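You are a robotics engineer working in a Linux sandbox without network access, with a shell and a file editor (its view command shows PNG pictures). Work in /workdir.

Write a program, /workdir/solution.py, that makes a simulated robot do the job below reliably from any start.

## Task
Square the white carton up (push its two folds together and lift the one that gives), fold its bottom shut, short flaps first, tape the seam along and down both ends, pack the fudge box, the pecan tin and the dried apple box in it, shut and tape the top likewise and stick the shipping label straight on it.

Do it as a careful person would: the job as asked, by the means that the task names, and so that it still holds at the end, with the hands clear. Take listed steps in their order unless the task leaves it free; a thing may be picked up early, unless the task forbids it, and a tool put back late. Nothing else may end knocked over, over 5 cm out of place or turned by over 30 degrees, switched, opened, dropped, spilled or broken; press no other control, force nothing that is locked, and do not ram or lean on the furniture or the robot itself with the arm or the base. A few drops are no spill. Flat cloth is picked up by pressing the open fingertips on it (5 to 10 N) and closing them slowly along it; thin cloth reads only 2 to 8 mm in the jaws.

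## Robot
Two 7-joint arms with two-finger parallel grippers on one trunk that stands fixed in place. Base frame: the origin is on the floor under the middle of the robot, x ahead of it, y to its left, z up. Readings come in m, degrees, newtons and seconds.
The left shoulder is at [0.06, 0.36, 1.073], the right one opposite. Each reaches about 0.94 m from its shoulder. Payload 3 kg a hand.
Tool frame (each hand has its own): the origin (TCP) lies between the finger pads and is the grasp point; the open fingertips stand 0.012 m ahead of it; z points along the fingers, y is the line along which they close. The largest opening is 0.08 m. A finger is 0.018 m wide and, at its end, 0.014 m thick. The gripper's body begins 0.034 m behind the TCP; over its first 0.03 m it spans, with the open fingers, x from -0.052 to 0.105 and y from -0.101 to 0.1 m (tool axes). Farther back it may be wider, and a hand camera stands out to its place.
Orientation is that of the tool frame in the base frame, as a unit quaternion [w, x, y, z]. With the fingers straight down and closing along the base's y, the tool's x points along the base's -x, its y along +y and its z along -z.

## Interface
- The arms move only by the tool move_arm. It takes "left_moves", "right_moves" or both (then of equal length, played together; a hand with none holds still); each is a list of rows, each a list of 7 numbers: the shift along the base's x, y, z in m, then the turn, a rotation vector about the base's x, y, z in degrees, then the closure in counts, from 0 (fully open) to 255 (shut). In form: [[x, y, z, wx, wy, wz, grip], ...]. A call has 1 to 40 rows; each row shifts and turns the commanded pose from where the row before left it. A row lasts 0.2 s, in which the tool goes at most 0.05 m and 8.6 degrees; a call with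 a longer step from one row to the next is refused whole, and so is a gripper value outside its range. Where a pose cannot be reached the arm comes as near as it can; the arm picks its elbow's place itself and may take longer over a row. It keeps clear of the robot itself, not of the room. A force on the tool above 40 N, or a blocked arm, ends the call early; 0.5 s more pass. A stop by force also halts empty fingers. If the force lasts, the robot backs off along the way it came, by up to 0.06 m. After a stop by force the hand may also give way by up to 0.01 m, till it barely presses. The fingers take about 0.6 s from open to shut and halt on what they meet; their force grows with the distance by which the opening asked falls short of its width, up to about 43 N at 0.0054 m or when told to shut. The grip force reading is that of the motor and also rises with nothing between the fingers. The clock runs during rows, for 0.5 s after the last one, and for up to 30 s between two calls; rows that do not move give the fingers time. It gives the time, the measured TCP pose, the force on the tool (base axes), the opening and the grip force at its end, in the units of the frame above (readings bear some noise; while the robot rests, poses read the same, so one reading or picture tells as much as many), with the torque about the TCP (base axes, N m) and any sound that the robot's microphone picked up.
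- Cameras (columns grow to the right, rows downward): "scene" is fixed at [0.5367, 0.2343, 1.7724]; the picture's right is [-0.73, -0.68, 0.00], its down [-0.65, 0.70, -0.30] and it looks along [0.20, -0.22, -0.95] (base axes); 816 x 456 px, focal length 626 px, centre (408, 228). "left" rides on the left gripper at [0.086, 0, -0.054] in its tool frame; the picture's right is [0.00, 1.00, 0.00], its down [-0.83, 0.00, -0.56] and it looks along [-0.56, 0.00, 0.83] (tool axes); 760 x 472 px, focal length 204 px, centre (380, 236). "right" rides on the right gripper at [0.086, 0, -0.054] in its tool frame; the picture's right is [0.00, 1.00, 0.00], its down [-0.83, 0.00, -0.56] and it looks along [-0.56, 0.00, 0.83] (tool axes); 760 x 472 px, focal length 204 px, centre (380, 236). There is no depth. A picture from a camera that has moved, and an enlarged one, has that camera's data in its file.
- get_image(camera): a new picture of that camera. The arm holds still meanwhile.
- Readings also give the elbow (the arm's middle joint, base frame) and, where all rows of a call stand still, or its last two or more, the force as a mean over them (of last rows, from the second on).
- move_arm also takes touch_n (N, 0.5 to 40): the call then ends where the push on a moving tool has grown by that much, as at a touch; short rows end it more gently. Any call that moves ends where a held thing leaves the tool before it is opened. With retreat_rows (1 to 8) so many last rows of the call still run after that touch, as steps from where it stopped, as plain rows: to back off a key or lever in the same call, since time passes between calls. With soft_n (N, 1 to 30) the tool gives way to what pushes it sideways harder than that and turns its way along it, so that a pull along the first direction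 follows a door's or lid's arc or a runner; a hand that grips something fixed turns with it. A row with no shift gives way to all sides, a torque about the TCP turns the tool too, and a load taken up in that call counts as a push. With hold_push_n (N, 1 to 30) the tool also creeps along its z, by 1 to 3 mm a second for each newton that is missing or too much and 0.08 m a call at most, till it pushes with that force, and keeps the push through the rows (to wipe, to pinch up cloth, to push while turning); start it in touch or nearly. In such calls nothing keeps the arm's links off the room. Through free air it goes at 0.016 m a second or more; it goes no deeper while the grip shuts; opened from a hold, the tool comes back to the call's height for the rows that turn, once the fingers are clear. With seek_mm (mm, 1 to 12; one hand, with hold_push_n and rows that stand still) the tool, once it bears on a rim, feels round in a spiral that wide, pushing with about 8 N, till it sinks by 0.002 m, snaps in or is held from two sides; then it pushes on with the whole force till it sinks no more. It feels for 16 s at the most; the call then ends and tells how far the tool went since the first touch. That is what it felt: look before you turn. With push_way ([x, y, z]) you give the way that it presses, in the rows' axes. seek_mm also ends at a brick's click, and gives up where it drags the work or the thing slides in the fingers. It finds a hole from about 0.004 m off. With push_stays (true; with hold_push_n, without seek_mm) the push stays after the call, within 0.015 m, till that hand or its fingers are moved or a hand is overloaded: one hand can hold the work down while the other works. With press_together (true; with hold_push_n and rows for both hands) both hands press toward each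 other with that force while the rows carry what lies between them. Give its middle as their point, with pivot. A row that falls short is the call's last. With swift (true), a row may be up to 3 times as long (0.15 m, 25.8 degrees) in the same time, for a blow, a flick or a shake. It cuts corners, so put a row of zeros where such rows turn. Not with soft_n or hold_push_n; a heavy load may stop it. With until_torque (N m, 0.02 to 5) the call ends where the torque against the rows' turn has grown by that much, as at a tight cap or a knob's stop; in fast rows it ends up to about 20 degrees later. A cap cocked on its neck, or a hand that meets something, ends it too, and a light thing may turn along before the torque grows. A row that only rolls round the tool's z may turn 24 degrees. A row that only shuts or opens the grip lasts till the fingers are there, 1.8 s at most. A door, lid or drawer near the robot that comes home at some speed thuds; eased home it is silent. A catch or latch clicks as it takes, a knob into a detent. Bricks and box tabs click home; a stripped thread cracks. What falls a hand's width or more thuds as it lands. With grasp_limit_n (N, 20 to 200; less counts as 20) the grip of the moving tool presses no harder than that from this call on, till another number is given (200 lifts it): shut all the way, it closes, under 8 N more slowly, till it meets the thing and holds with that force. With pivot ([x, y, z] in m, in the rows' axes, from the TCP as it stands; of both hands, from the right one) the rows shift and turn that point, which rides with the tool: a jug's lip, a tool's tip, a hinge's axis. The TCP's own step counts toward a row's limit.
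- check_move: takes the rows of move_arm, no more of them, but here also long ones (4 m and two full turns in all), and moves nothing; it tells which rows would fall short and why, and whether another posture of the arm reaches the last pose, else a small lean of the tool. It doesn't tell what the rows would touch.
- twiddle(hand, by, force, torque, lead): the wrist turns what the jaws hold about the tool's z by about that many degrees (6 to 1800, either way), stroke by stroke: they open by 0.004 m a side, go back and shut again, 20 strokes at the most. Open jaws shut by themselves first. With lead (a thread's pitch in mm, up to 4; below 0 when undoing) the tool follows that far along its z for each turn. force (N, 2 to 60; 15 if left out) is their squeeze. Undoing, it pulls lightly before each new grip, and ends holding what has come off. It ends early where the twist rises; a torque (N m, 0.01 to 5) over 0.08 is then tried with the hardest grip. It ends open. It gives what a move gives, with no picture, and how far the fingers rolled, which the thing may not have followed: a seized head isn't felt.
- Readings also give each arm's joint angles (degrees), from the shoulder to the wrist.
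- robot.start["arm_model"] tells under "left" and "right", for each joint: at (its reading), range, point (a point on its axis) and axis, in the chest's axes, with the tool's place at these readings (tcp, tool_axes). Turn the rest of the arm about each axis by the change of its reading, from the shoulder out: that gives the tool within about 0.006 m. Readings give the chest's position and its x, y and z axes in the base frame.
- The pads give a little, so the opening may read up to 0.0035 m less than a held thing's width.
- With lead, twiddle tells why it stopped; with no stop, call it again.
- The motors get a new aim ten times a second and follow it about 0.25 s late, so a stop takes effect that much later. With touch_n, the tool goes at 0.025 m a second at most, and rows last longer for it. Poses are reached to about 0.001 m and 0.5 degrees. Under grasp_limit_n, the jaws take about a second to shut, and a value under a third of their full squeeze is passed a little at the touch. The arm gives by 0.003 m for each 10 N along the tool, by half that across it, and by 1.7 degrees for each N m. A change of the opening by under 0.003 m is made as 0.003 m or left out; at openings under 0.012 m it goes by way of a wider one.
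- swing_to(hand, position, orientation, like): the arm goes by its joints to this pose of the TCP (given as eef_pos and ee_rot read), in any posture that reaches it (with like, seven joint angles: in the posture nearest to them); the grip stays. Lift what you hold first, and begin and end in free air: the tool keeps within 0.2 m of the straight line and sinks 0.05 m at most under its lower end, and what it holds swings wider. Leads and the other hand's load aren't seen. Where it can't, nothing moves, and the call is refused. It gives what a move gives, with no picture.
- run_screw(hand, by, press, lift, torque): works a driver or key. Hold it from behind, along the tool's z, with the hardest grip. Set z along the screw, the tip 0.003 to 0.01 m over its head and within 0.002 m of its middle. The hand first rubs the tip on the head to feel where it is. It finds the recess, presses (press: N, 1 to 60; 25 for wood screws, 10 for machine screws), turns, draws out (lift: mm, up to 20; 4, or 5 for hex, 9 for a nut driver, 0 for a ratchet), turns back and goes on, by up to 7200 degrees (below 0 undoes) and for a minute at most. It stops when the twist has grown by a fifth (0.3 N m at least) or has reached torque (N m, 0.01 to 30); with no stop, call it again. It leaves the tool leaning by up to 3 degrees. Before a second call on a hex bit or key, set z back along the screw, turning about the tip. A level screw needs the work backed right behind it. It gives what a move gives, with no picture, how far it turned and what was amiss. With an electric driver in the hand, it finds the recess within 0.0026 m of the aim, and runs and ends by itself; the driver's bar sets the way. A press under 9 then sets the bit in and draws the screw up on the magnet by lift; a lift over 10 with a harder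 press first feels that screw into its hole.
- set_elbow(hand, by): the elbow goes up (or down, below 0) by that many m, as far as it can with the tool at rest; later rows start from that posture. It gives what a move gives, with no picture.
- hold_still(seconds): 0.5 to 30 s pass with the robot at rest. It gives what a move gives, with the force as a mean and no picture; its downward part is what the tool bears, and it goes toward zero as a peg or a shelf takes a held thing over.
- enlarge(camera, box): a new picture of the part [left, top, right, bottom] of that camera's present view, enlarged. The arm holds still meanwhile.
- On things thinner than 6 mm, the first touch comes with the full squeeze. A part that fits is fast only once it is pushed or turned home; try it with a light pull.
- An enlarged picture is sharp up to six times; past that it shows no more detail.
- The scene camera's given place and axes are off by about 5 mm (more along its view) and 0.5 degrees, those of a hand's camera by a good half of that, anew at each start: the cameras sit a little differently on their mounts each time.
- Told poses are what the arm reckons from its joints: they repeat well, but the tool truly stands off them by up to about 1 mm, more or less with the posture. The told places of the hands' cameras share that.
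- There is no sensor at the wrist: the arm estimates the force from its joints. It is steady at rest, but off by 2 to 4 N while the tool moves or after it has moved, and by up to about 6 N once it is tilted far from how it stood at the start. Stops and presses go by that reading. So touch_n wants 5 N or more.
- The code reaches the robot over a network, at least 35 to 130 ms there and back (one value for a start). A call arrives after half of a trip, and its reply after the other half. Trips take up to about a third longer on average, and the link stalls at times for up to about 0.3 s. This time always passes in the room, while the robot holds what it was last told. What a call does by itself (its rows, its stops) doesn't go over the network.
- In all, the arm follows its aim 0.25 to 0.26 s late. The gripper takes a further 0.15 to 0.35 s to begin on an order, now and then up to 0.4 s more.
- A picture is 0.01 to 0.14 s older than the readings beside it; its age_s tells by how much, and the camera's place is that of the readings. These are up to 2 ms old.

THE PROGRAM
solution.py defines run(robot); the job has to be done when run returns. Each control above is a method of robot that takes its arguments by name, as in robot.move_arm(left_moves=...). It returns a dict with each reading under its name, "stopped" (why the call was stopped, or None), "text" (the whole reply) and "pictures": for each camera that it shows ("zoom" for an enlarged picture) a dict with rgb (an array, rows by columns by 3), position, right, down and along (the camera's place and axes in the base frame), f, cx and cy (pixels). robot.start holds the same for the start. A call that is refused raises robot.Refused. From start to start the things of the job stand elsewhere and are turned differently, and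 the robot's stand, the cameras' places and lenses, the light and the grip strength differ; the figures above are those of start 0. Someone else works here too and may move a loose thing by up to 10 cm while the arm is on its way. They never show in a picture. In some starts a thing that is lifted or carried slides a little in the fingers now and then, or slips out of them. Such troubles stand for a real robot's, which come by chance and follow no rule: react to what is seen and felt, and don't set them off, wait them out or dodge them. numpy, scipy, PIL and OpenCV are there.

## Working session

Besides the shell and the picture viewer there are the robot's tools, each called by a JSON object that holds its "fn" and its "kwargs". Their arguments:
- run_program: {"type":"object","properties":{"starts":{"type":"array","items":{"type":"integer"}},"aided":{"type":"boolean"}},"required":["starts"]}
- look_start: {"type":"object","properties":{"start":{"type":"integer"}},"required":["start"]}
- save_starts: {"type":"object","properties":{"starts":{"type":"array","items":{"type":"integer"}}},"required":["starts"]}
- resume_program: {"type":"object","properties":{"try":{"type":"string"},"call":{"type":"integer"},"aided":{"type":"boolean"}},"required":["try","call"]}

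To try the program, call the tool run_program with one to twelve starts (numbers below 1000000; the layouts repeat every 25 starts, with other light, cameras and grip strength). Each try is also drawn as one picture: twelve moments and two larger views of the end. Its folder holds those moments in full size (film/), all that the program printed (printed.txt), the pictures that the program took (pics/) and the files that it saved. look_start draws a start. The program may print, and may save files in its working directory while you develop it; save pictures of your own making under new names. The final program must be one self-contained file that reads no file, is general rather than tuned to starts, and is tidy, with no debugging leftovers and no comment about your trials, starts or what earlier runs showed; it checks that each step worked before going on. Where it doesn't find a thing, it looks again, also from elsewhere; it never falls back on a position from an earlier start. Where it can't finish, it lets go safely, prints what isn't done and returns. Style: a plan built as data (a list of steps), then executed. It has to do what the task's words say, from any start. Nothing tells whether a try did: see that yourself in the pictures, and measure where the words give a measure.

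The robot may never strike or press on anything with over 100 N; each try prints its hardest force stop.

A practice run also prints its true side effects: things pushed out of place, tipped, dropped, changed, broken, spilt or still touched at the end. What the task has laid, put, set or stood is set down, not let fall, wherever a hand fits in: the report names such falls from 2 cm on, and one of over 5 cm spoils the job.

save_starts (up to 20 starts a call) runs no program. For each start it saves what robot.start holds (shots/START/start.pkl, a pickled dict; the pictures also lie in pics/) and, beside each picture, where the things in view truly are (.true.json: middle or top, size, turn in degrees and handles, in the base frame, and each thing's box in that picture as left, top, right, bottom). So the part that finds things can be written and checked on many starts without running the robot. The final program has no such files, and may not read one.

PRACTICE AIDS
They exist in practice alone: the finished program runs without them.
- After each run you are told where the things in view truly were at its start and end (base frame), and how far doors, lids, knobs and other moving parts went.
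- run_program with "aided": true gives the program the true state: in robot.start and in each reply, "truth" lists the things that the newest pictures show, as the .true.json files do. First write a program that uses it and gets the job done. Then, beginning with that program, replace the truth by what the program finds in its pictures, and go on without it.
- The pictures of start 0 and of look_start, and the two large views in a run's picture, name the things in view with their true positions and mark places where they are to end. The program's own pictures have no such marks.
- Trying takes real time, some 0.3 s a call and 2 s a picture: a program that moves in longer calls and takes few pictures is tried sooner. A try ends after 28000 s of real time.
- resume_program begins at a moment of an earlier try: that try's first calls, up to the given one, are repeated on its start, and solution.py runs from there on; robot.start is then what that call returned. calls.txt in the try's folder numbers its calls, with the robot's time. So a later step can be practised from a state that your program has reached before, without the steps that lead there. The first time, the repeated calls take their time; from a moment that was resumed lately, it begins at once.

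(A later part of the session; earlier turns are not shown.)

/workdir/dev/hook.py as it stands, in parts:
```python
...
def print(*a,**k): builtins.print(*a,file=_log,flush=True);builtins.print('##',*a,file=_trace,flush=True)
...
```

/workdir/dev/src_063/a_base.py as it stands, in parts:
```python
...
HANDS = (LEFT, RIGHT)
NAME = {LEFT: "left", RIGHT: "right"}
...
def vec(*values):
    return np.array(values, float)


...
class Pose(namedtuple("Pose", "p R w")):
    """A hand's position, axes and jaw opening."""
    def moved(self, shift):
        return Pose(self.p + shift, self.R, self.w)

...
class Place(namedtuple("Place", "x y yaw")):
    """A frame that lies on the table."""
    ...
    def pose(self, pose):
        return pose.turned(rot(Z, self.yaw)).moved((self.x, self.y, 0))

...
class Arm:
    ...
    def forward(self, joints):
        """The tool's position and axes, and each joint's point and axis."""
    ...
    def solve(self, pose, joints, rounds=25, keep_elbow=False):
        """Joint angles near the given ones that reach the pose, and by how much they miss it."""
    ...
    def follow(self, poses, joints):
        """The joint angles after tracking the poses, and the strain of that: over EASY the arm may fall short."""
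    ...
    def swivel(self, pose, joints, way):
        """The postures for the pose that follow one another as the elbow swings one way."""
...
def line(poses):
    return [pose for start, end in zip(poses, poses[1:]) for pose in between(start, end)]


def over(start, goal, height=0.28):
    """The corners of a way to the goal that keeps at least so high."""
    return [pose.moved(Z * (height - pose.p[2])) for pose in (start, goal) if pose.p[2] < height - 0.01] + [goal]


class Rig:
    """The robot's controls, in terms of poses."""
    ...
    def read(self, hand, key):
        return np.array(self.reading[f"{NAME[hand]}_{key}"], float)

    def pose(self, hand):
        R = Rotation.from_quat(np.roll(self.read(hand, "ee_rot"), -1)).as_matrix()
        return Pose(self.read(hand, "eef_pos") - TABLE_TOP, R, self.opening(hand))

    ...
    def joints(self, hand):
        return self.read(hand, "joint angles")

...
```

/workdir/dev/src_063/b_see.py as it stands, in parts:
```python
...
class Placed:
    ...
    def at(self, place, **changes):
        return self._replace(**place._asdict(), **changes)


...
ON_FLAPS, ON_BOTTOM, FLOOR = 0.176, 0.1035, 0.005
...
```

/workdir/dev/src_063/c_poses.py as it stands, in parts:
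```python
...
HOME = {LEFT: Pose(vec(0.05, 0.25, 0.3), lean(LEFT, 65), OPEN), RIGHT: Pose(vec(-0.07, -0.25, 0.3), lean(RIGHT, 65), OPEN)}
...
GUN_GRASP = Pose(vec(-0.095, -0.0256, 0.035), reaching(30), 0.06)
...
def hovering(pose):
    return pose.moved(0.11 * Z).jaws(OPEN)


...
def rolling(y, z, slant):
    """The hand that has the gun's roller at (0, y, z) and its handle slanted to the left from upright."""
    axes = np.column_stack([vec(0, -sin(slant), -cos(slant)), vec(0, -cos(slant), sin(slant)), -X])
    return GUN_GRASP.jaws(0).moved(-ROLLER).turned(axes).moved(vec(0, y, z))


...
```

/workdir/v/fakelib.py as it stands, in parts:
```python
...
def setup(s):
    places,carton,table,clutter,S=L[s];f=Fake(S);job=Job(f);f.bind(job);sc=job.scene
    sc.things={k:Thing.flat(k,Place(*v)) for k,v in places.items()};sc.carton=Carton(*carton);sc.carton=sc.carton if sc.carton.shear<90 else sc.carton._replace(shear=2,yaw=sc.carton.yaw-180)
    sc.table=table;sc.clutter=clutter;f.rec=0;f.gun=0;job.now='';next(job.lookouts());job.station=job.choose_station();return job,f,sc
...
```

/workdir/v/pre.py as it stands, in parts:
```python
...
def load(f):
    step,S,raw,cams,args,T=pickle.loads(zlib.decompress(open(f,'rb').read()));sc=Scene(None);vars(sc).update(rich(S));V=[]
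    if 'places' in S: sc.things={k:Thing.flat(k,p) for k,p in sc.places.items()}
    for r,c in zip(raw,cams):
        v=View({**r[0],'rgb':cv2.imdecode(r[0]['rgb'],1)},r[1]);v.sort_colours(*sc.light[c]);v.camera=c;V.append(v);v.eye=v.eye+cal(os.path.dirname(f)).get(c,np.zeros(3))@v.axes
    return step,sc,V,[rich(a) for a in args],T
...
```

```bash
cd /workdir && cat > v/ik.py <<'E'
import glob,pickle
exec(open('src/a_base.py').read())
np.set_printoptions(precision=2,suppress=True,linewidth=170)
def I(v): return '['+' '.join(f'{x:.0f}' for x in v)+']'
D=[]
for d in sorted(glob.glob('runs/063_*')):
    S,R=pickle.load(open(d+'/rows.pkl','rb'));rig=Rig(type('R',(),{'start':S}))
    for name,k,a,b in R:
        if name!='move_arm': continue
        for h in HANDS:
            rows=k.get(NAME[h]+'_moves')
            if not rows: continue
            rig.reading=a;q0=rig.joints(h);rig.reading=b;q1=rig.joints(h);arm=rig.arms[h]
            if abs(q1-q0).max()<8: continue
            p=Pose(*arm.forward(q0)[:2],0);P=[]
            for r in np.array(rows): p=Pose(p.p+r[:3],Rotation.from_rotvec(r[3:6],degrees=True).as_matrix()@p.R,0);P.append(p)
            if np.linalg.norm(arm.forward(q1)[0]-p.p)<.012: D.append((d[-7:],h,arm,q0,q1,P))
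E
cat > v/t2.py <<'E'
exec(open('v/ik.py').read())
E=[]
for d,h,arm,q0,q1,P in D:
    q=arm.follow(P,q0)[0];E.append((abs(q-q1).max(),d,h,len(P),I(q0),I(q1),I(q)))
print(len(E),np.percentile([e[0] for e in E],[50,75,90,97,99]))
seen=set()
for e in sorted(E)[::-1][:90:4]: print(round(e[0]),*e[1:])
E
python3 - < v/t2.py
```

```text
1937 [ 0.84  1.34  2.52  6.07 11.05]
179 start15 1 22 [-75 50 65 148 120 49 -107] [-28 36 38 94 22 58 77] [-29 41 42 88 162 -31 -102]
16 _start0 -1 8 [-4 42 24 97 81 72 84] [-3 49 22 89 79 74 116] [10 48 6 89 89 83 117]
14 start15 -1 20 [20 27 22 126 -9 -5 -189] [-0 51 37 91 -27 16 -193] [5 48 30 92 -13 14 -202]
13 start20 -1 38 [61 43 -3 106 9 -4 -185] [24 52 18 92 -13 5 -191] [28 51 15 92 -0 4 -200]
11 _start0 1 15 [-87 68 70 139 -34 -26 19] [-68 18 70 144 -7 -31 16] [-72 22 76 144 2 -31 4]
11 start18 -1 38 [9 36 34 116 -29 3 -184] [-7 64 51 79 -38 28 -202] [-3 60 45 80 -28 26 -207]
10 start11 -1 8 [-22 46 41 101 70 64 85] [-17 52 36 93 68 69 117] [-10 49 27 93 75 74 117]
9 start23 1 9 [-56 38 57 119 31 -4 37] [-85 33 81 145 -9 -31 13] [-86 37 85 146 -1 -31 4]
8 start18 1 5 [-67 7 30 134 45 24 96] [-65 34 32 127 65 5 68] [-70 35 36 128 56 3 74]
8 start11 1 8 [-63 42 64 117 50 -6 3] [-75 47 84 134 16 -26 -18] [-75 50 86 134 22 -27 -26]
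8 _start1 1 14 [-42 37 33 88 44 82 62] [10 45 -24 91 61 32 108] [16 47 -31 90 67 36 106]
7 _start1 -1 8 [-13 47 40 98 74 60 84] [-9 53 36 91 72 64 117] [-4 51 29 91 78 69 117]
7 start18 1 4 [-83 50 60 136 58 -28 83] [-82 52 57 137 48 -29 90] [-83 54 59 135 54 -31 83]
7 _start1 1 12 [-148 -60 123 89 89 51 102] [-158 -48 122 85 90 115 50] [-162 -45 129 85 86 112 51]
7 start11 1 19 [-87 -16 87 130 132 26 -88] [-164 -84 111 72 108 66 95] [-162 -89 106 73 115 70 96]
6 start20 1 16 [10 68 43 69 -58 52 -128] [-58 21 67 138 -44 28 -144] [-54 18 63 138 -38 26 -148]
5 _start0 1 8 [-54 26 37 127 31 12 104] [-52 43 34 122 34 2 93] [-53 44 35 123 29 1 97]
5 start15 1 26 [-29 3 39 129 143 22 -110] [-46 9 35 131 117 41 -89] [-41 8 30 131 117 41 -89]
5 start23 -1 30 [30 33 -6 91 72 57 -201] [4 47 26 93 58 41 -209] [-0 48 31 93 53 39 -207]
5 start23 -1 14 [-18 25 32 136 -57 18 -116] [14 54 41 70 -46 60 -124] [12 56 46 70 -51 62 -122]
5 start15 -1 30 [80 43 -56 98 103 62 -198] [78 56 -55 101 118 68 -209] [81 60 -60 102 121 72 -207]
4 start20 -1 5 [-1 65 55 102 -4 -4 -152] [-22 53 67 122 0 -2 -154] [-23 54 67 122 -4 -1 -151]
4 _start6 1 40 [-15 1 18 136 35 46 72] [-35 29 14 95 54 87 55] [-32 28 10 95 55 88 54]
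```

```bash
cd /workdir && cat v/tape.py; R=063 python3 - < v/tape.py | cut -c1-190; cat pic.py; ls runs/063_start6 | tr '\n' ' ' | sed 's/see_//g; s/.pk//g' | cut -c1-1500
```

```text
import pickle,glob,re,os,numpy as np
from scipy.spatial.transform import Rotation as Ro
np.set_printoptions(precision=1,suppress=True,linewidth=200)
for d in sorted(glob.glob('runs/%s*'%os.environ.get('R','057'))):
    L=[l for l in open(d+'/trace.txt') if not l.startswith('##') or 'TROUBLE' in l or re.match(r'## \d+ ',l) or 'carton' in l[:16]]
    rows=iter(pickle.load(open(d+'/rows.pkl','rb'))[1]);out='';prev=''
    for l in L:
        if l.startswith('##'):
            if out and ('TROUBLE' in l or re.match(r'## \d+ ',l)): print(d[-7:],out,'FAIL' if 'TROUBLE' in l else 'ok');out=''
            continue
        if not re.match(r'\d+ \d+s',l): continue
        n,k,a,b=next(rows);who=l.split()[3]
        if 'roll_tape' in who:
            F=np.array(b['left_force'])
            if not out: F0=F;out=l.split()[0]+':';continue
            tag=who.split('<')[0][:4]+who.split('roll_tape:')[1][:4]
            out+=(' |' if tag!=prev else '')+' %.1f/%.0f'%(F[1]-F0[1],F[2]-F0[2]);prev=tag
_start0 137: | -0.1/-3 -0.7/-3 -0.9/-2 -1.4/-2 -0.7/-2 -0.5/4 | -1.0/2 | -2.8/-3 | -1.4/-3 -1.3/-2 -1.1/-3 -0.6/-4 1.3/-3 2.2/-2 3.7/-2 | 5.5/-2 | 1.2/-2 | -1.5/-3 | -1.6/-3 ok
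_start0 192: | 0.0/-1 1.2/-0 1.2/0 0.4/0 0.1/4 1.4/8 | -0.4/4 | -0.5/0 | 0.4/0 0.0/-0 1.3/0 1.3/0 0.4/-0 2.3/-0 3.4/-0 4.4/-0 | 5.8/0 | 6.8/3 | 0.1/-2 | -0.5/-1 ok
_start0 357: FAIL
_start0 387: FAIL
_start0 417: FAIL
_start0 447: FAIL
_start0 477: FAIL
_start0 507: FAIL
_start1 86: | -0.1/1 -0.3/1 -0.1/0 0.7/0 0.4/3 1.3/7 | -1.1/5 | -0.7/0 | 0.9/-1 0.3/-1 2.4/0 3.0/0 4.5/1 6.0/1 | 7.7/0 | 6.6/4 | -0.1/0 | -1.4/0 ok
_start1 142: | -1.2/-0 -1.2/-1 -1.6/-0 -1.4/-0 -0.7/0 -0.3/5 0.0/7 | -2.9/5 | -0.8/3 FAIL
start11 128: | 0.0/-1 0.4/-0 -0.6/0 -0.3/0 0.3/-0 1.3/-1 0.6/6 1.5/9 | -1.4/9 | -1.3/-1 | -0.4/-1 -0.5/-1 2.4/-2 3.3/-1 3.3/-0 4.7/0 | 5.6/2 | 3.4/-2 | -1.9/-0 | 0.5/1 ok
start11 188: | 0.6/1 0.9/2 -0.7/1 -0.8/3 0.7/2 -0.7/3 1.1/9 | -0.4/5 | -2.7/2 | 0.2/1 0.4/3 3.0/1 3.9/2 5.9/0 | 6.6/3 | 2.6/1 | 0.2/1 | 0.9/1 ok
start11 373: | 1.8/1 0.8/2 1.5/2 0.3/1 2.1/0 0.6/4 1.8/6 1.4/8 | -2.2/5 | 0.3/2 | 0.4/-0 0.7/-0 1.2/-2 5.0/-2 5.2/-1 | 4.6/2 | 4.4/-1 | -0.3/-1 | 0.0/-0 ok
start11 430: | -2.7/1 -0.8/-0 -1.3/-0 0.2/0 -0.2/-2 -1.9/-3 -1.9/-3 FAIL
start15 146: | 1.2/-1 0.6/-1 1.8/-1 1.5/-0 0.7/2 0.3/6 | -0.1/5 | -0.5/1 | -0.5/0 -0.4/1 -0.5/0 -0.9/-1 -0.5/-1 1.4/-1 2.2/-1 2.6/-0 3.8/-0 | 5.1/1 | 7.4/0 | 2.2/-1 | 1.4/-0 ok
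start15 207: | 0.3/0 0.5/0 -0.2/1 0.4/3 1.4/7 | 1.6/5 | 0.3/1 | -1.0/0 -1.0/0 -0.9/0 -0.3/3 1.2/3 2.6/2 3.8/3 | 4.4/3 | 4.4/4 | 0.9/1 | 0.7/-0 ok
start15 370: | -1.6/0 -1.2/2 -1.7/2 -1.1/0 -1.1/2 -0.8/3 -0.6/7 | -3.2/7 | -0.1/1 | 0.0/1 0.5/0 -0.3/-0 -0.1/-1 1.9/-0 2.6/0 3.6/0 4.0/2 | 5.6/1 | 3.8/3 | 2.1/1 | -2.8/1 ok
start15 438: | 0.0/-2 0.1/-1 -0.7/-0 0.3/0 1.5/1 1.2/3 1.9/6 | -1.8/3 | -1.2/-1 | -0.4/-2 -0.8/-1 -1.0/-0 -1.1/1 -1.2/0 0.8/-0 1.4/0 2.7/2 3.3/1 | 2.3/1 | 3.8/-0 | -2.2/-0 | -2.8/0 ok
start18 144: | 0.1/-0 0.6/-1 1.2/0 0.5/0 -1.9/2 -1.2/6 | -1.0/4 | 0.1/1 | 0.0/1 1.9/2 3.7/2 3.7/0 4.6/0 5.2/1 | 6.0/2 | 4.2/0 FAIL
start18 209: | -0.1/-0 -1.0/0 -1.1/0 -1.7/-0 0.2/3 -1.1/8 | -2.1/7 | -0.4/0 | -2.3/-0 -1.0/1 2.6/0 | 2.3/-0 | 2.5/1 | -0.3/-2 | -1.0/-2 ok
start18 400: FAIL
start18 430: FAIL
start18 460: FAIL
start18 491: FAIL
start18 521: FAIL
start20 166: | 0.1/0 -0.2/-0 0.4/-1 0.6/1 1.1/6 1.0/7 | 0.1/4 | -1.2/-0 | 0.3/-2 2.2/-2 4.5/-2 5.6/-1 | 6.1/-0 | 6.3/3 | -1.0/1 | -0.7/0 ok
start20 222: | 0.6/-0 0.2/0 -0.9/-1 -0.8/1 -1.4/2 0.3/6 | -1.1/5 | 0.2/1 | -0.8/-1 0.2/-1 1.9/-1 3.5/-1 5.3/-0 | 5.7/0 | 5.7/4 | -1.2/-1 | -1.1/-0 ok
start20 384: | -2.3/-1 -1.9/-1 -2.3/-0 -2.0/0 -0.8/4 -2.7/8 | -3.4/2 | 0.1/-0 | -0.4/-1 2.4/-1 4.3/-0 6.0/-0 | 5.4/1 | 2.7/0 | -1.3/-0 | -1.2/-1 ok
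start20 441: | -1.7/1 -1.1/3 -1.2/4 -0.9/2 -1.4/2 -0.6/2 0.2/4 0.2/9 | -2.4/6 | -2.5/2 | -0.5/2 -1.2/2 -1.4/2 1.7/1 2.9/2 | 2.8/3 | 2.1/2 | -1.9/1 | -1.5/1 ok
start23 106: | 0.1/1 -0.6/1 -1.5/1 -1.4/1 -0.7/0 -0.4/3 0.1/7 -0.2/10 | -2.2/7 | -2.4/0 | -1.2/-0 -1.0/-0 0.5/-1 2.1/-1 4.2/-0 | 5.4/1 | 3.8/1 | -1.2/1 | -1.4/1 ok
start23 165: | 0.9/0 0.8/0 0.6/0 1.4/0 0.8/0 0.5/3 1.1/6 2.2/9 | 0.1/6 | -0.6/0 | -0.1/-0 -0.2/-0 0.0/-1 3.9/-0 4.5/-0 | 6.0/-0 | 4.6/-2 | 0.4/0 | -0.7/0 ok
start23 329: FAIL
start23 361: | -0.7/1 0.4/2 -0.4/1 0.2/-0 0.9/-1 0.0/0 1.0/5 1.5/8 | -0.9/5 | -1.0/-0 | 0.1/0 0.7/-0 1.1/-0 1.3/-0 3.2/0 5.4/-0 | 5.9/1 | 4.4/-0 | 0.0/-0 | 1.0/-1 ok
start23 422: | 0.1/-1 0.2/-1 0.4/-1 0.8/-2 1.7/-0 1.2/1 1.4/5 | -0.3/4 | -0.9/-1 | 0.2/-1 0.6/-1 1.9/-1 3.5/-1 5.8/-1 | 6.9/0 | 5.1/-0 | -0.5/-1 | 0.6/-2 ok
_start6 175: | -0.4/-1 0.1/-2 0.7/-2 0.9/0 0.2/5 -0.3/7 | -0.5/3 | -1.1/0 | -0.2/-2 1.1/-2 1.3/-0 1.0/0 3.0/-0 4.3/-1 | 3.3/-0 | 0.3/1 | -0.6/2 | 0.3/-2 FAIL
_start6 220: | 1.1/-0 2.3/1 2.1/0 2.4/5 2.8/8 | 1.2/3 | 1.6/-1 | 1.2/-0 1.2/0 1.8/1 1.8/0 2.4/1 2.7/0 3.5/-1 3.5/-1 4.0/-2 4.5/-2 4.4/-1 4.7/-1 5.0/-0 5.2/-0 | 5.2/-1 | 8.6/6 | 2.5/0 | 0.0/-
_start6 285: | 0.2/-0 0.4/-1 0.7/-0 1.9/5 2.3/8 | -2.6/6 | 0.4/1 | 1.4/2 0.9/1 2.4/0 4.5/1 4.6/1 4.5/0 3.0/0 4.3/1 5.5/0 | 4.1/2 | 4.1/5 | -0.7/0 | -1.2/0 FAIL
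_start6 332: | -1.7/2 -1.6/2 -0.8/2 -0.8/4 0.7/7 1.0/10 | -1.8/4 | -2.0/2 | 0.4/1 0.2/1 -0.1/0 -0.3/1 -1.0/1 0.6/-0 2.6/1 2.4/1 1.6/1 1.8/0 2.7/1 2.1/1 2.3/1 1.5/1 3.6/1 3.8/1 | 4.7/1 | 6.7/
_start6 525: | 0.2/-1 0.2/-0 0.9/-0 0.4/-0 0.4/-0 1.9/-1 0.8/2 1.5/7 | -0.1/5 | 0.7/-1 | 0.6/0 1.8/0 1.2/1 0.8/-1 1.5/-1 1.4/-0 1.2/-1 1.8/-1 2.6/-0 2.5/0 2.2/0 3.5/0 4.5/1 5.3/0 | 4.7/-1 | 
_start6 586: | 0.3/-0 0.4/-0 0.2/-1 -1.4/-2 -0.7/4 -0.5/5 | 0.0/4 | -1.9/-1 | -0.4/-3 0.1/-2 1.1/-2 0.7/-2 1.6/-2 2.6/-1 3.1/-0 2.5/-0 2.9/-0 3.3/0 3.2/-0 3.8/-0 | 2.6/0 | 3.3/3 | -0.1/0 | -
_start6 637: | -0.6/0 -0.6/-1 -0.4/-1 -0.5/1 0.8/4 1.7/8 | 0.1/4 | 2.0/-1 | 0.8/-1 0.8/-0 1.9/-0 2.9/-0 2.3/0 2.0/0 3.8/1 4.1/-0 3.7/-1 2.6/-1 3.5/-1 3.8/0 4.7/0 5.8/1 | 2.6/-1 | 6.7/6 | -2.
_start6 705: FAIL
_start6 734: | -0.2/-1 0.0/-1 0.0/-2 -0.9/-2 -0.2/0 -1.7/4 -0.4/7 | -1.1/4 | -1.4/-1 | -2.1/-2 -0.9/-2 -1.3/-2 0.6/-2 1.4/-0 2.9/-0 | 2.9/-1 | -1.3/-2 | -0.9/-1 | -1.6/-1 FAIL
_start6 780: | 0.1/1 0.7/1 1.1/1 0.9/1 0.9/4 1.4/8 | 0.6/7 | -0.1/1 | 1.0/3 0.8/1 1.4/1 0.9/1 2.4/2 2.4/2 3.4/2 3.9/2 4.3/2 3.6/2 4.0/1 3.3/1 2.9/1 3.9/1 4.4/0 5.2/-0 | 3.5/2 | 6.4/8 | -0.7/
import sys,pickle,zlib,glob,cv2,numpy as np
# pic.py cols box|- run_start:call[:i] ...
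cols=int(sys.argv[1]);box=None if sys.argv[2]=='-' else list(map(int,sys.argv[2].split(',')));ims=[]
for a in sys.argv[3:]:
    r,n,*i=a.split(':');r,s=r.split('_')
    raw=pickle.loads(zlib.decompress(open(glob.glob(f'runs/{int(r):03d}_start{s}/see_{int(n):03d}_*')[0],'rb').read()))[2]
    for k in (map(int,i[0]) if i else range(len(raw))):
        im=cv2.imdecode(raw[k][0]['rgb'],1)[...,::-1]
        if box: im=im[box[1]:box[3],box[0]:box[2]]
        f=min(1500/cols/im.shape[1],3);im=cv2.resize(im,None,fx=f,fy=f,interpolation=cv2.INTER_CUBIC);cv2.putText(im,a,(3,14),0,.5,(0,255,255));ims.append(im)
ims+=[ims[0]*0]*(-len(ims)%cols)
cv2.imwrite('v/a.png',np.vstack([np.hstack(ims[i:i+cols]) for i in range(0,len(ims),cols)]))
calls.txt ck_0l ck_1l ck_10l ck_11l ck_12l ck_13l ck_14l ck_15l ck_16l ck_17l ck_18l ck_19l ck_2l ck_20l ck_21l ck_22l ck_23l ck_3l ck_4l ck_5l ck_6l ck_7l ck_8l ck_9l film film.png log.txt pics printed.txt rowsl 003_dried 003_flat 003_fudge 003_label 003_pecan 003_tape 009_pecan 019_dried 031_carton 037_dried 040_carton 043_fudge 054_tape 070_carton 077_carton 084_carton 098_carton 109_carton 117_carton 122_carton 148_carton 159_carton 162_carton 166_carton 168_tape 201_carton 208_carton 213_carton 215_tape 253_carton 263_carton 272_carton 278_carton 280_tape 313_carton 320_carton 325_carton 327_tape 368_carton 377_carton 387_carton 395_carton 405_carton 408_fudge 428_carton 430_fudge 439_fudge 442_carton 445_pecan 454_pecan 457_carton 460_dried 469_dried 472_carton 479_carton 484_carton 508_carton 512_carton 516_carton 518_tape 565_carton 571_tape 574_carton 579_carton 581_tape 618_carton 625_carton 630_carton 632_tape 671_carton 682_carton 691_carton 697_carton 699_tape 720_carton 725_carton 727_tape 761_carton 768_carton 773_carton 775_tape 816_carton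 819_label 836_carton 844_carton 847_tape solution.py trace.txt 
```

```bash
cd /workdir && cat > tr.sh <<'E'
#!/bin/bash
# tr.sh run_start a b [width]
awk -v a=$2 -v b=$3 '$1~/^[0-9]+$/{n=$1} n>=a&&n<=b' runs/$(printf %03d ${1%_*})_start${1#*_}/trace.txt | sed -E 's/:[0-9]+//g; s/ mo / /' | cut -c1-${4:-170}; echo
E
chmod +x tr.sh; ./tr.sh 63_6 403 414; ./tr.sh 63_6 434 437; ./tr.sh 63_20 57 69 250;  ./tr.sh 63_20 76 86; ./tr.sh 63_18 112 117; grep -A12 "^13 pack" runs/063_start11/log.txt | cut -c1-150 | head -22
```

```text
403 785s travel<go_home |l p[684 443 295] w80.0 F[0 2 0] q[-40 30 19 95 52 86 56] |r p[604 -67 298] w79.7 F[-2 -2 3] q[-35 22 54 118 62 54 59] 
##     carton 405 [0.655 0.189 4.359] [91 -33 -27 -67 -64]  err [-2 2 0 -0 -1 -1 -0 -3] [0.76 0.   0.  ] 
## 13 pack the fudge box @406 785s
407 794s travel<approach |l p[522 668 141] w80.0 F[0 1 -3] q[-50 16 16 133 -24 22 -136] 
##     see 408 fudge box [0 0 -0]  
409 796s take<pack |l p[523 669 31] w74.1 F[-1 1 -1] q[-41 32 4 128 -37 10 -124] 
410 798s take<pack |l p[523 669 31] w49.9 F[-1 0 -2] q[-42 32 4 128 -37 10 -124] 
411 799s take<pack |l p[523 670 50] w49.9 F[1 -0 -3] q[-44 29 6 130 -36 12 -126] 
412 804s travel<carry |l p[644 150 161] w49.9 F[0 0 -3] q[-20 26 38 126 -2 15 -159] 
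413 806s pack |l p[644 151 62] w49.9 F[0 0 -3] q[-12 38 28 123 -8 5 -157] 
414 808s pack |l p[648 151 51] w49.9 F[2 0 -2] q[-11 40 27 121 -9 6 -156] 
##    ! 414 808s pack |l p[648 151 51] w49.9 F[2 0 -2] q[-11 40 27 121 -9 6 -156] stopped in row 4 (left hand): the arm was blocked (hand on something outside); the comma
##    TROUBLE 414 Trouble('a move was stopped (stopped in row 4 (left hand): the arm was blocked (hand on something outside); the commanded pose is now the measured one)'
## Could not pack the fudge box: a move was stopped (stopped in row 4 (left hand): the arm was blocked (hand on something outside); the commanded pose is now the measured

434 848s travel<carry |l p[641 144 165] w49.9 F[0 1 -4] q[-23 27 41 125 -4 17 -161] 
435 850s pack |l p[641 145 67] w49.9 F[-0 1 -4] q[-14 39 31 123 -11 7 -158] 
436 852s pack |l p[644 145 52] w49.9 F[9 -4 2] q[-13 41 29 121 -12 7 -158] 
437 854s pack |l p[645 145 52] w63.9 F[1 0 -2] q[-13 41 29 121 -12 7 -158] 

57 150s travel<go_home |l p[678 546 300] w80.0 F[0 -2 0] q[-38 44 10 68 45 108 54] 
##     carton 59 [  0.561   0.434 -29.138] [3 4 -5 1 12] [0.7  0.01 0.  ]
## 2 square the carton up @60 150s
61 155s sw travel<square_up |r p[513 57 300] w80.0 F[0 2 1] q[83 9 -50 128 101 50 54] 
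62 157s sw travel<square_up |r p[513 57 300] w80.0 F[2 2 0] q[113 51 -91 130 122 86 66] 
63 159s travel<square_up |r p[506 85 277] w60.1 F[1 2 3] q[115 54 -88 128 121 79 73] 
64 166s sw travel<square_up |r p[490 140 232] w29.2 F[-0 0 2] q[-14 38 61 126 -21 -0 -203] 
65 168s travel<square_up |l p[665 617 32] w29.9 F[-1 -0 2] q[-24 49 -1 88 12 56 28] |r p[459 249 36] w29.2 F[2 0 1] q[38 52 19 95 -35 17 -161] 
66 170s square_up |l p[666 618 14] w29.8 F[-1 -1 4] q[-24 51 -1 87 12 54 28] |r p[459 250 16] w29.2 F[1 0 3] q[39 55 18 93 -36 16 -161] 
67 174s square_up |l p[657 606 14] w29.9 F[9 15 -0] q[-23 49 -1 91 12 51 28] |r p[467 264 34] w29.2 F[-7 -15 1] q[39 55 19 90 -33 20 -164] 
68 177s square_up |l p[659 615 18] w29.9 F[0 1 1] q[-28 58 2 74 15 73 27] |r p[474 276 88] w29.2 F[0 0 1] q[37 51 23 88 -31 27 -166] 
##    ! 68 177s square_up |l p[659 615 18] w29.9 F[0 1 1] q[-28 58 2 74 15 73 27] |r p[474 276 88] w29.2 F[0 0 1] q[37 51 23 88 -31 27 -166] stopped in row 13 (right hand): the force on the tool passed its limit at 49 N (the readings are from after t
##    TROUBLE 68 Trouble('a move was stopped (stopped in row 13 (right hand): the force on the tool passed its limit at 49 N (the readings are from after the stop); the commanded pose is now the measured one)')
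## Could not square the carton up: a move was stopped (stopped in row 13 (right hand): the force on the tool passed its limit at 49 N (the readings are from after the stop); the commanded pose is now the measured one).

76 194s travel<go_home |l p[676 546 301] w79.9 F[1 0 0] q[-38 44 8 69 46 108 54] |r p[511 67 301] w80.0 F[2 4 2] q[10 7 28 126 94 39 39] 
77 195s travel<go_home |l p[676 546 301] w79.9 F[1 0 -0] q[-38 44 8 69 46 108 54] |r p[513 57 300] w80.0 F[1 2 1] q[8 7 28 127 97 42 52] 
##     carton 79 [  0.56    0.441 -28.424] [2 0 0 0 12] lying err [2 1 1 1 4 -5 1 0] [0.69 0.01 0.  ] 
## 1 make room @79 195s
80 200s travel<drag |l p[623 557 39] w70.0 F[-2 -0 0] q[-17 36 -2 115 3 29 41] 
81 202s drag<clear_table |l p[623 558 21] w69.8 F[-7 -2 15] q[-17 38 -2 114 3 28 40] 
82 206s drag<clear_table |l p[637 553 21] w69.6 F[2 1 12] q[-11 40 -7 112 9 29 60] 
83 207s drag<clear_table |l p[634 552 44] w70.0 F[-2 -0 -1] q[-10 36 -8 114 9 31 60] 
84 211s travel<go_home |l p[677 546 300] w79.9 F[0 -0 0] q[-33 44 2 68 49 110 52] 
85 212s sw go_home<observe |l p[677 545 300] w79.9 F[0 -2 -1] q[-58 51 42 71 26 100 64] 
##     carton 87 [  0.606   0.419 -13.151] [2 0 0 0 16] lying err [2 -0 0 1 4 -5 1 0] [0.88 0.   0.01] 
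## 2 square the carton up @88 212s

112 229s fold_long_flaps |l p[747 310 234] w50.0 F[0 -0 7] q[-52 57 53 94 49 64 54] 
113 230s pinch<fold_long_flaps |l p[747 310 234] w3.2 F[-0 -1 8] q[-52 57 53 94 49 64 54] 
114 234s fold_long_flaps |l p[694 302 201] w4.7 F[4 2 32] q[-67 65 66 111 44 48 -22] 
##    ! 114 234s fold_long_flaps |l p[694 302 201] w4.7 F[4 2 32] q[-67 65 66 111 44 48 -22] 
115 236s fold_long_flaps |l p[705 303 215] w3.2 F[1 -1 7] q[-64 60 62 108 47 53 1] |r p[666 110 221] w3.2 F[-1 1 -1] q[18 50 9 81 89 75 95] 
116 237s fold_long_flaps |l p[705 302 215] w3.2 F[2 -1 8] q[-63 60 62 107 47 53 2] |r p[666 110 221] w30.2 F[-0 0 1] q[17 49 9 82 90 75 94] 
117 238s fold_long_flaps |l p[705 302 215] w3.2 F[2 0 7] q[-63 60 62 107 47 53 2] |r p[670 65 225] w30.2 F[-2 2 -2] q[14 46 8 86 88 78 88] 

13 pack the fudge box @254 499s
    see 256 fudge box [-0 0 -1]  
   TROUBLE 258 Trouble('the fudge box is not in the hand')
Could not pack the fudge box: the fudge box is not in the hand.
    carton 267 [ 0.69   0.049 -0.512] [93 -33 -13 -66 -64]  err [2 2 0 -1 1 -0 1 -5] [0.73 0.   0.01] 
    see 273 fudge box [2 -1 1]  [0. 0. 0. 1.] MOVED [-66 -2] -19 LOST? c[ 0.674 -0.391  0.766] size[0.1   0.052 0.036]
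    carton 276 [ 0.69   0.049 -0.512] [93 -33 -13 -66 -64]  err [2 2 0 -1 0 -0 1 -5] [0.74 0.   0.01] 
13 pack the fudge box @276 535s
    see 278 fudge box [0 1 -0]  [0. 0. 0. 1.]
    see 287 fudge box [-2 -2 -0]  [0.005 0.    0.    1.   ]
    carton 290 [ 0.686  0.049 -1.023] [93 -33 -13 -66 -64]  err [1 2 1 -1 1 -0 1 -5] [0.63 0.   0.01] 
14 pack the pecan tin @291 569s
    see 293 pecan tin [-0 -1 0]  
    see 302 pecan tin [0 -4 0]  [0.005 0.    0.    0.   ]
    carton 305 [ 0.686  0.049 -1.023] [93 -33 -13 -66 -64]  err [1 1 0 -1 1 -1 -0 -2] [0.58 0.   0.02] 
15 pack the dried apple box @306 602s
    see 308 dried apple box [-2 1 0]  
    see 317 dried apple box [-1 -1 0]  [0.057 0.    0.    0.   ]
    carton 320 [ 0.686  0.049 -1.023] [93 -33 -13 -66 -64]  err [1 0 0 -1 1 -0 -0 -1] [0.56 0.   0.02] 
16 fold the top's short flaps @321 633s
```

```bash
cd /workdir && grep -H MOVED runs/0{55,57,61,63}_*/log.txt | grep -v LOST | cut -c1-120; head -24 runs/063_start20/log.txt | cut -c1-150; python3 pic.py 3 - 63_20:59 63_20:79:1
```

```text
0 find the things @0 0s
    carton 3 [   0.633    0.374 -159.   ] [2 0 0 0 0] lying err [2 -0 0 0 0 0 0 0]  
    see 3 tape gun [4 -0 -0]  
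    see 3 fudge box [-1 0 2]  
    see 3 pecan tin [-1 -2 0]  
    see 3 dried apple box [-1 1 0]  
    see label feeder [  0.748   0.097 -11.      0.      0.      0.      0.   ]
1 make room @5 3s
    see 9 pecan tin [2 0 0]  
    see 19 fudge box [-1 -0 0]  
    see 29 tape gun [-3 2 1]  
    carton 45 [  0.503   0.497 -83.619] [3 4 0 1 7] [0.44 0.   0.  ]
    carton 52 [  0.515   0.473 -49.211] [3 4 -1 1 8] [0.46 0.   0.  ]
    carton 59 [  0.561   0.434 -29.138] [3 4 -5 1 12] [0.7  0.01 0.  ]
2 square the carton up @60 150s
   ! 68 177s mo square_up:1626 |l p[659 615 18] w29.9 F[0 1 1] q[-28 58 2 74 15 73 27] |r p[474 276 88] w29.2 F[0 0 1] q[37 51 23 88 -31 27 -166] stop
   TROUBLE 68 Trouble('a move was stopped (stopped in row 13 (right hand): the force on the tool passed its limit at 49 N (the readings are from after
Could not square the carton up: a move was stopped (stopped in row 13 (right hand): the force on the tool passed its limit at 49 N (the readings are f
    carton 79 [  0.56    0.441 -28.424] [2 0 0 0 12] lying err [2 1 1 1 4 -5 1 0] [0.69 0.01 0.  ] 
1 make room @79 195s
    carton 87 [  0.606   0.419 -13.151] [2 0 0 0 16] lying err [2 -0 0 1 4 -5 1 0] [0.88 0.   0.01] 
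2 square the carton up @88 212s
    carton 104 [  0.592   0.356 -13.974] [86 4 -0 48 -0] lying err [1 1 1 0 0 -4 1 16] [0.75 0.01 0.01] 
3 stand it bottom up @105 264s
```

```bash
cd /workdir && cat > v/t2.py <<'E'
exec(open('v/fakelib.py').read())
job,f,sc=setup(4);rig=job.rig;arm=rig.arms[1]
for j3 in (0,-20,-40,-60):
  R=[]
  for st in (Place(.685,.1,5),Place(.67,.13,-5),Place(.62,.2,0),Place(.615,.32,-5),Place(.7,.05,0)):
    home=st.pose(HOME[1]);q0=arm.solve(home,vec(0,40,j3,100,60,70,50),80,keep_elbow=True)[0]
    for g in [(.71,.54,-25),(.58,.645,8),(.94,.41,-38),(.74,.44,-5),(.71,.62,8),(.75,.7,-18),(.8,.55,-60),(.66,.67,12)]:
      for rim in (ON_FLAPS,ON_BOTTOM):
        p=Place(*g).pose(GUN_GRASP);at=lambda y,z,s:st.pose(rolling(y,rim+z,s))
        P=line([home,*over(home,hovering(p)),p,p.moved(.05*Z),at(.19,.05,40),at(-0.008, 0.05, 38), at(-0.008, 0.012, 38), at(0.106, 0.012, 50), at(0.125, -0.045, 65), at(0.13, -0.045, 28), at(0.21, -0.03, 35),p.moved(.05*Z),p,hovering(p),home])
        q=q0;Q=[];M=0
        for x in P: q,m=arm.solve(x,q);Q.append(np.r_[q,arm.forward(q)[2][3][1]]);M=max(M,m)
        Q=np.array(Q);R.append((Q[:,5].min(),Q[:,4].max(),Q[:,6].max(),Q[:,7].min(),M,abs(np.diff(Q,axis=0)).max()))
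  R=np.array(R);print(j3,I(q0));print(np.percentile(R,[0,10,50,90,100],axis=0),(R[:,4]>.002).sum(),len(R))
E
python3 - < v/t2.py
```

```text
0 [-10 35 0 85 63 86 59]
[[-31.    106.078  74.167   0.047   0.      9.522]
 [ -6.793 116.849  75.642   0.092   0.     11.111]
 [ 14.501 148.074 116.577   0.281   0.     39.692]
 [ 28.601 162.    117.      0.339   0.01   76.327]
 [ 35.772 162.    117.      0.356   0.409 106.149]] 17 80
-20 [5 37 -20 84 73 93 57]
[[-31.    104.611  69.801   0.047   0.      9.008]
 [ -6.797 116.481  71.119   0.092   0.     10.526]
 [ 11.667 148.014 116.577   0.28    0.     25.138]
 [ 28.601 162.    117.      0.353   0.01   57.179]
 [ 31.908 162.    117.      0.379   0.409  90.516]] 14 80
-40 [18 42 -40 83 84 101 56]
[[-31.    112.34   65.945   0.047   0.      9.189]
 [ -0.191 118.6    67.018   0.093   0.     10.583]
 [ 14.691 144.221 102.494   0.245   0.     14.086]
 [ 27.676 162.    117.      0.312   0.005  52.259]
 [ 29.361 162.    117.      0.348   0.402  90.516]] 11 80
-60 [29 51 -60 83 98 112 56]
[[ 26.594 125.628  63.897   0.034   0.      6.808]
 [ 35.742 135.346  64.277   0.036   0.      7.923]
 [ 49.942 156.904 100.165   0.049   0.      9.05 ]
 [ 64.154 162.    115.      0.085   0.     11.911]
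 [ 79.831 162.    115.405   0.116   0.     14.226]] 0 80
```

```bash
cd /workdir && grep -n -i "refus" runs/063_start*/calls.txt | cut -c1-260 | head; sed -n '354,359p' runs/063_start0/calls.txt | cut -c1-330; grep -n "CARRYING" dev/src_061/*.py | cut -c1-220
```

```text
354 647.4 s move_arm
355 650.7 s move_arm
356 653.0 s move_arm
357 655.5 s move_arm
358 655.5 s enlarge
359 656.3 s move_arm
dev/src_061/c_poses.py:16:CARRYING = Place(0.76, 0.5, -60).pose(GUN_GRASP.jaws(0).moved(0.28 * Z))
dev/src_061/d_hand.py:111:        goal = CARRYING if neat and hold.name == GUN else spot.pose(hold.grasp) if spot else None
dev/src_061/d_hand.py:200:            self.travel(BASE, {hand: CARRYING}, self.scene.carton.rim + 0.24, direct=True)
dev/src_061/e_job.py:337:        self.carry(CARRYING)
dev/src_061/e_job.py:342:        rig.fly(BASE, {LEFT: [CARRYING]}, direct=True)
```

```bash
cd /workdir && cat > v/t2.py <<'E'
exec(open('v/fakelib.py').read())
job,f,sc=setup(4);rig=job.rig;arm=rig.arms[1]
# self-motion at the seam start and at the wall
for st in (Place(.685,.1,5),Place(.62,.2,0),Place(.67,.13,-15)):
  for rim in (ON_FLAPS,ON_BOTTOM):
    at=lambda y,z,s:st.pose(rolling(y,rim+z,s))
    P=line([at(.19,.05,40),at(-0.008, 0.05, 38), at(-0.008, 0.012, 38), at(0.106, 0.012, 50), at(0.125, -0.045, 65), at(0.13, -0.045, 28), at(0.21, -0.03, 35)])
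    print(st,rim)
    for like in (vec(-40,-5,40,130,130,25,-90),vec(0,10,0,130,0,-25,20)):
      q0,m=arm.solve(P[0],like,80);Q=arm.swivel(P[0],q0,-1)[::-1]+[q0]+arm.swivel(P[0],q0,1)
      print('  ',' '.join(f'{q[4]:.0f}/{q[5]:.0f}/{arm.forward(q)[2][3][1]*100:.0f}:{min(99,arm.follow(P,q)[1]):.0f}' for q in Q[::2]))
E
python3 - < v/t2.py
```

```text
Place(x=0.685, y=0.1, yaw=5) 0.176
   147/-0/45:23 133/4/42:23 127/8/39:23 124/10/37:23 123/12/36:23 122/15/34:25 121/18/32:12 120/24/28:11 120/36/21:0 124/51/13:0 131/67/7:2 140/81/6:2 143/84/6:2
   -51/-31/40:99 -51/-31/40:99 -51/-31/40:99 -51/-31/40:99 -51/-31/40:99 -51/-31/40:99 -51/-31/40:99 -40/-27/44:99 -22/-24/47:64 -2/-23/49:64 18/-24/51:64 37/-26/54:64 51/-31/56:64
Place(x=0.685, y=0.1, yaw=5) 0.1035
   145/14/41:2 140/17/38:2 139/18/37:3 139/19/36:5 138/19/36:7 138/20/35:13 137/20/35:18 136/22/34:22 134/27/29:1 133/40/20:1 135/54/11:2 141/67/6:2 150/79/5:2
   0/-31/52:99
Place(x=0.62, y=0.2, yaw=0) 0.176
   69/-7/56:3 86/2/52:0 94/15/45:0 97/23/41:0 99/28/38:0 101/33/35:0 103/38/32:0 106/46/27:0 111/59/21:0 119/75/14:0 129/90/10:0 142/104/10:2 146/107/10:2
   -90/-30/50:3 -90/-30/50:3 -90/-30/50:3 -90/-30/50:3 -90/-30/50:3 -90/-30/50:3 -90/-29/50:3 -105/-18/56:2 -124/-15/57:2 -124/-15/57:2 -124/-15/57:2 -124/-15/57:2 -124/-15/57:2
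Place(x=0.62, y=0.2, yaw=0) 0.1035
   115/4/54:1 111/17/47:1 111/26/42:0 111/30/39:0 112/33/38:0 112/35/36:0 113/38/34:0 114/42/32:0 117/52/26:0 123/67/18:0 132/82/11:0 143/96/9:2 153/103/9:2
   -67/-31/54:58 -67/-31/54:58 -67/-31/54:58 -67/-31/54:58 -67/-31/54:58 -67/-31/54:58 -66/-31/54:58 -54/-23/58:58 -35/-19/60:58 -14/-18/61:58 7/-18/62:58 29/-19/62:58 49/-21/64:58
Place(x=0.67, y=0.13, yaw=-15) 0.176
   108/61/25:0 99/48/32:0 95/42/35:0 93/40/36:0 92/38/37:0 91/37/38:0 90/35/39:0 87/32/41:0 80/24/45:0 63/13/51:2 41/6/55:1 18/3/58:0 -5/2/59:0
   -118/-31/52:30
Place(x=0.67, y=0.13, yaw=-15) 0.1035
   120/70/21:0 111/56/28:0 106/48/33:0 103/43/35:0 101/40/37:0 99/37/39:0 97/33/41:0 93/27/45:0 83/15/50:0 65/4/56:2 43/-2/58:2 21/-4/60:2 -2/-4/61:2
   -108/-31/53:2 -108/-31/53:2 -108/-31/53:2 -108/-31/53:2 -108/-31/53:2 -108/-31/53:2 -108/-31/53:2 -128/-25/56:22 -129/-25/56:22 -129/-25/56:22 -129/-25/56:22 -129/-25/56:22 -129/-25/56:22
```

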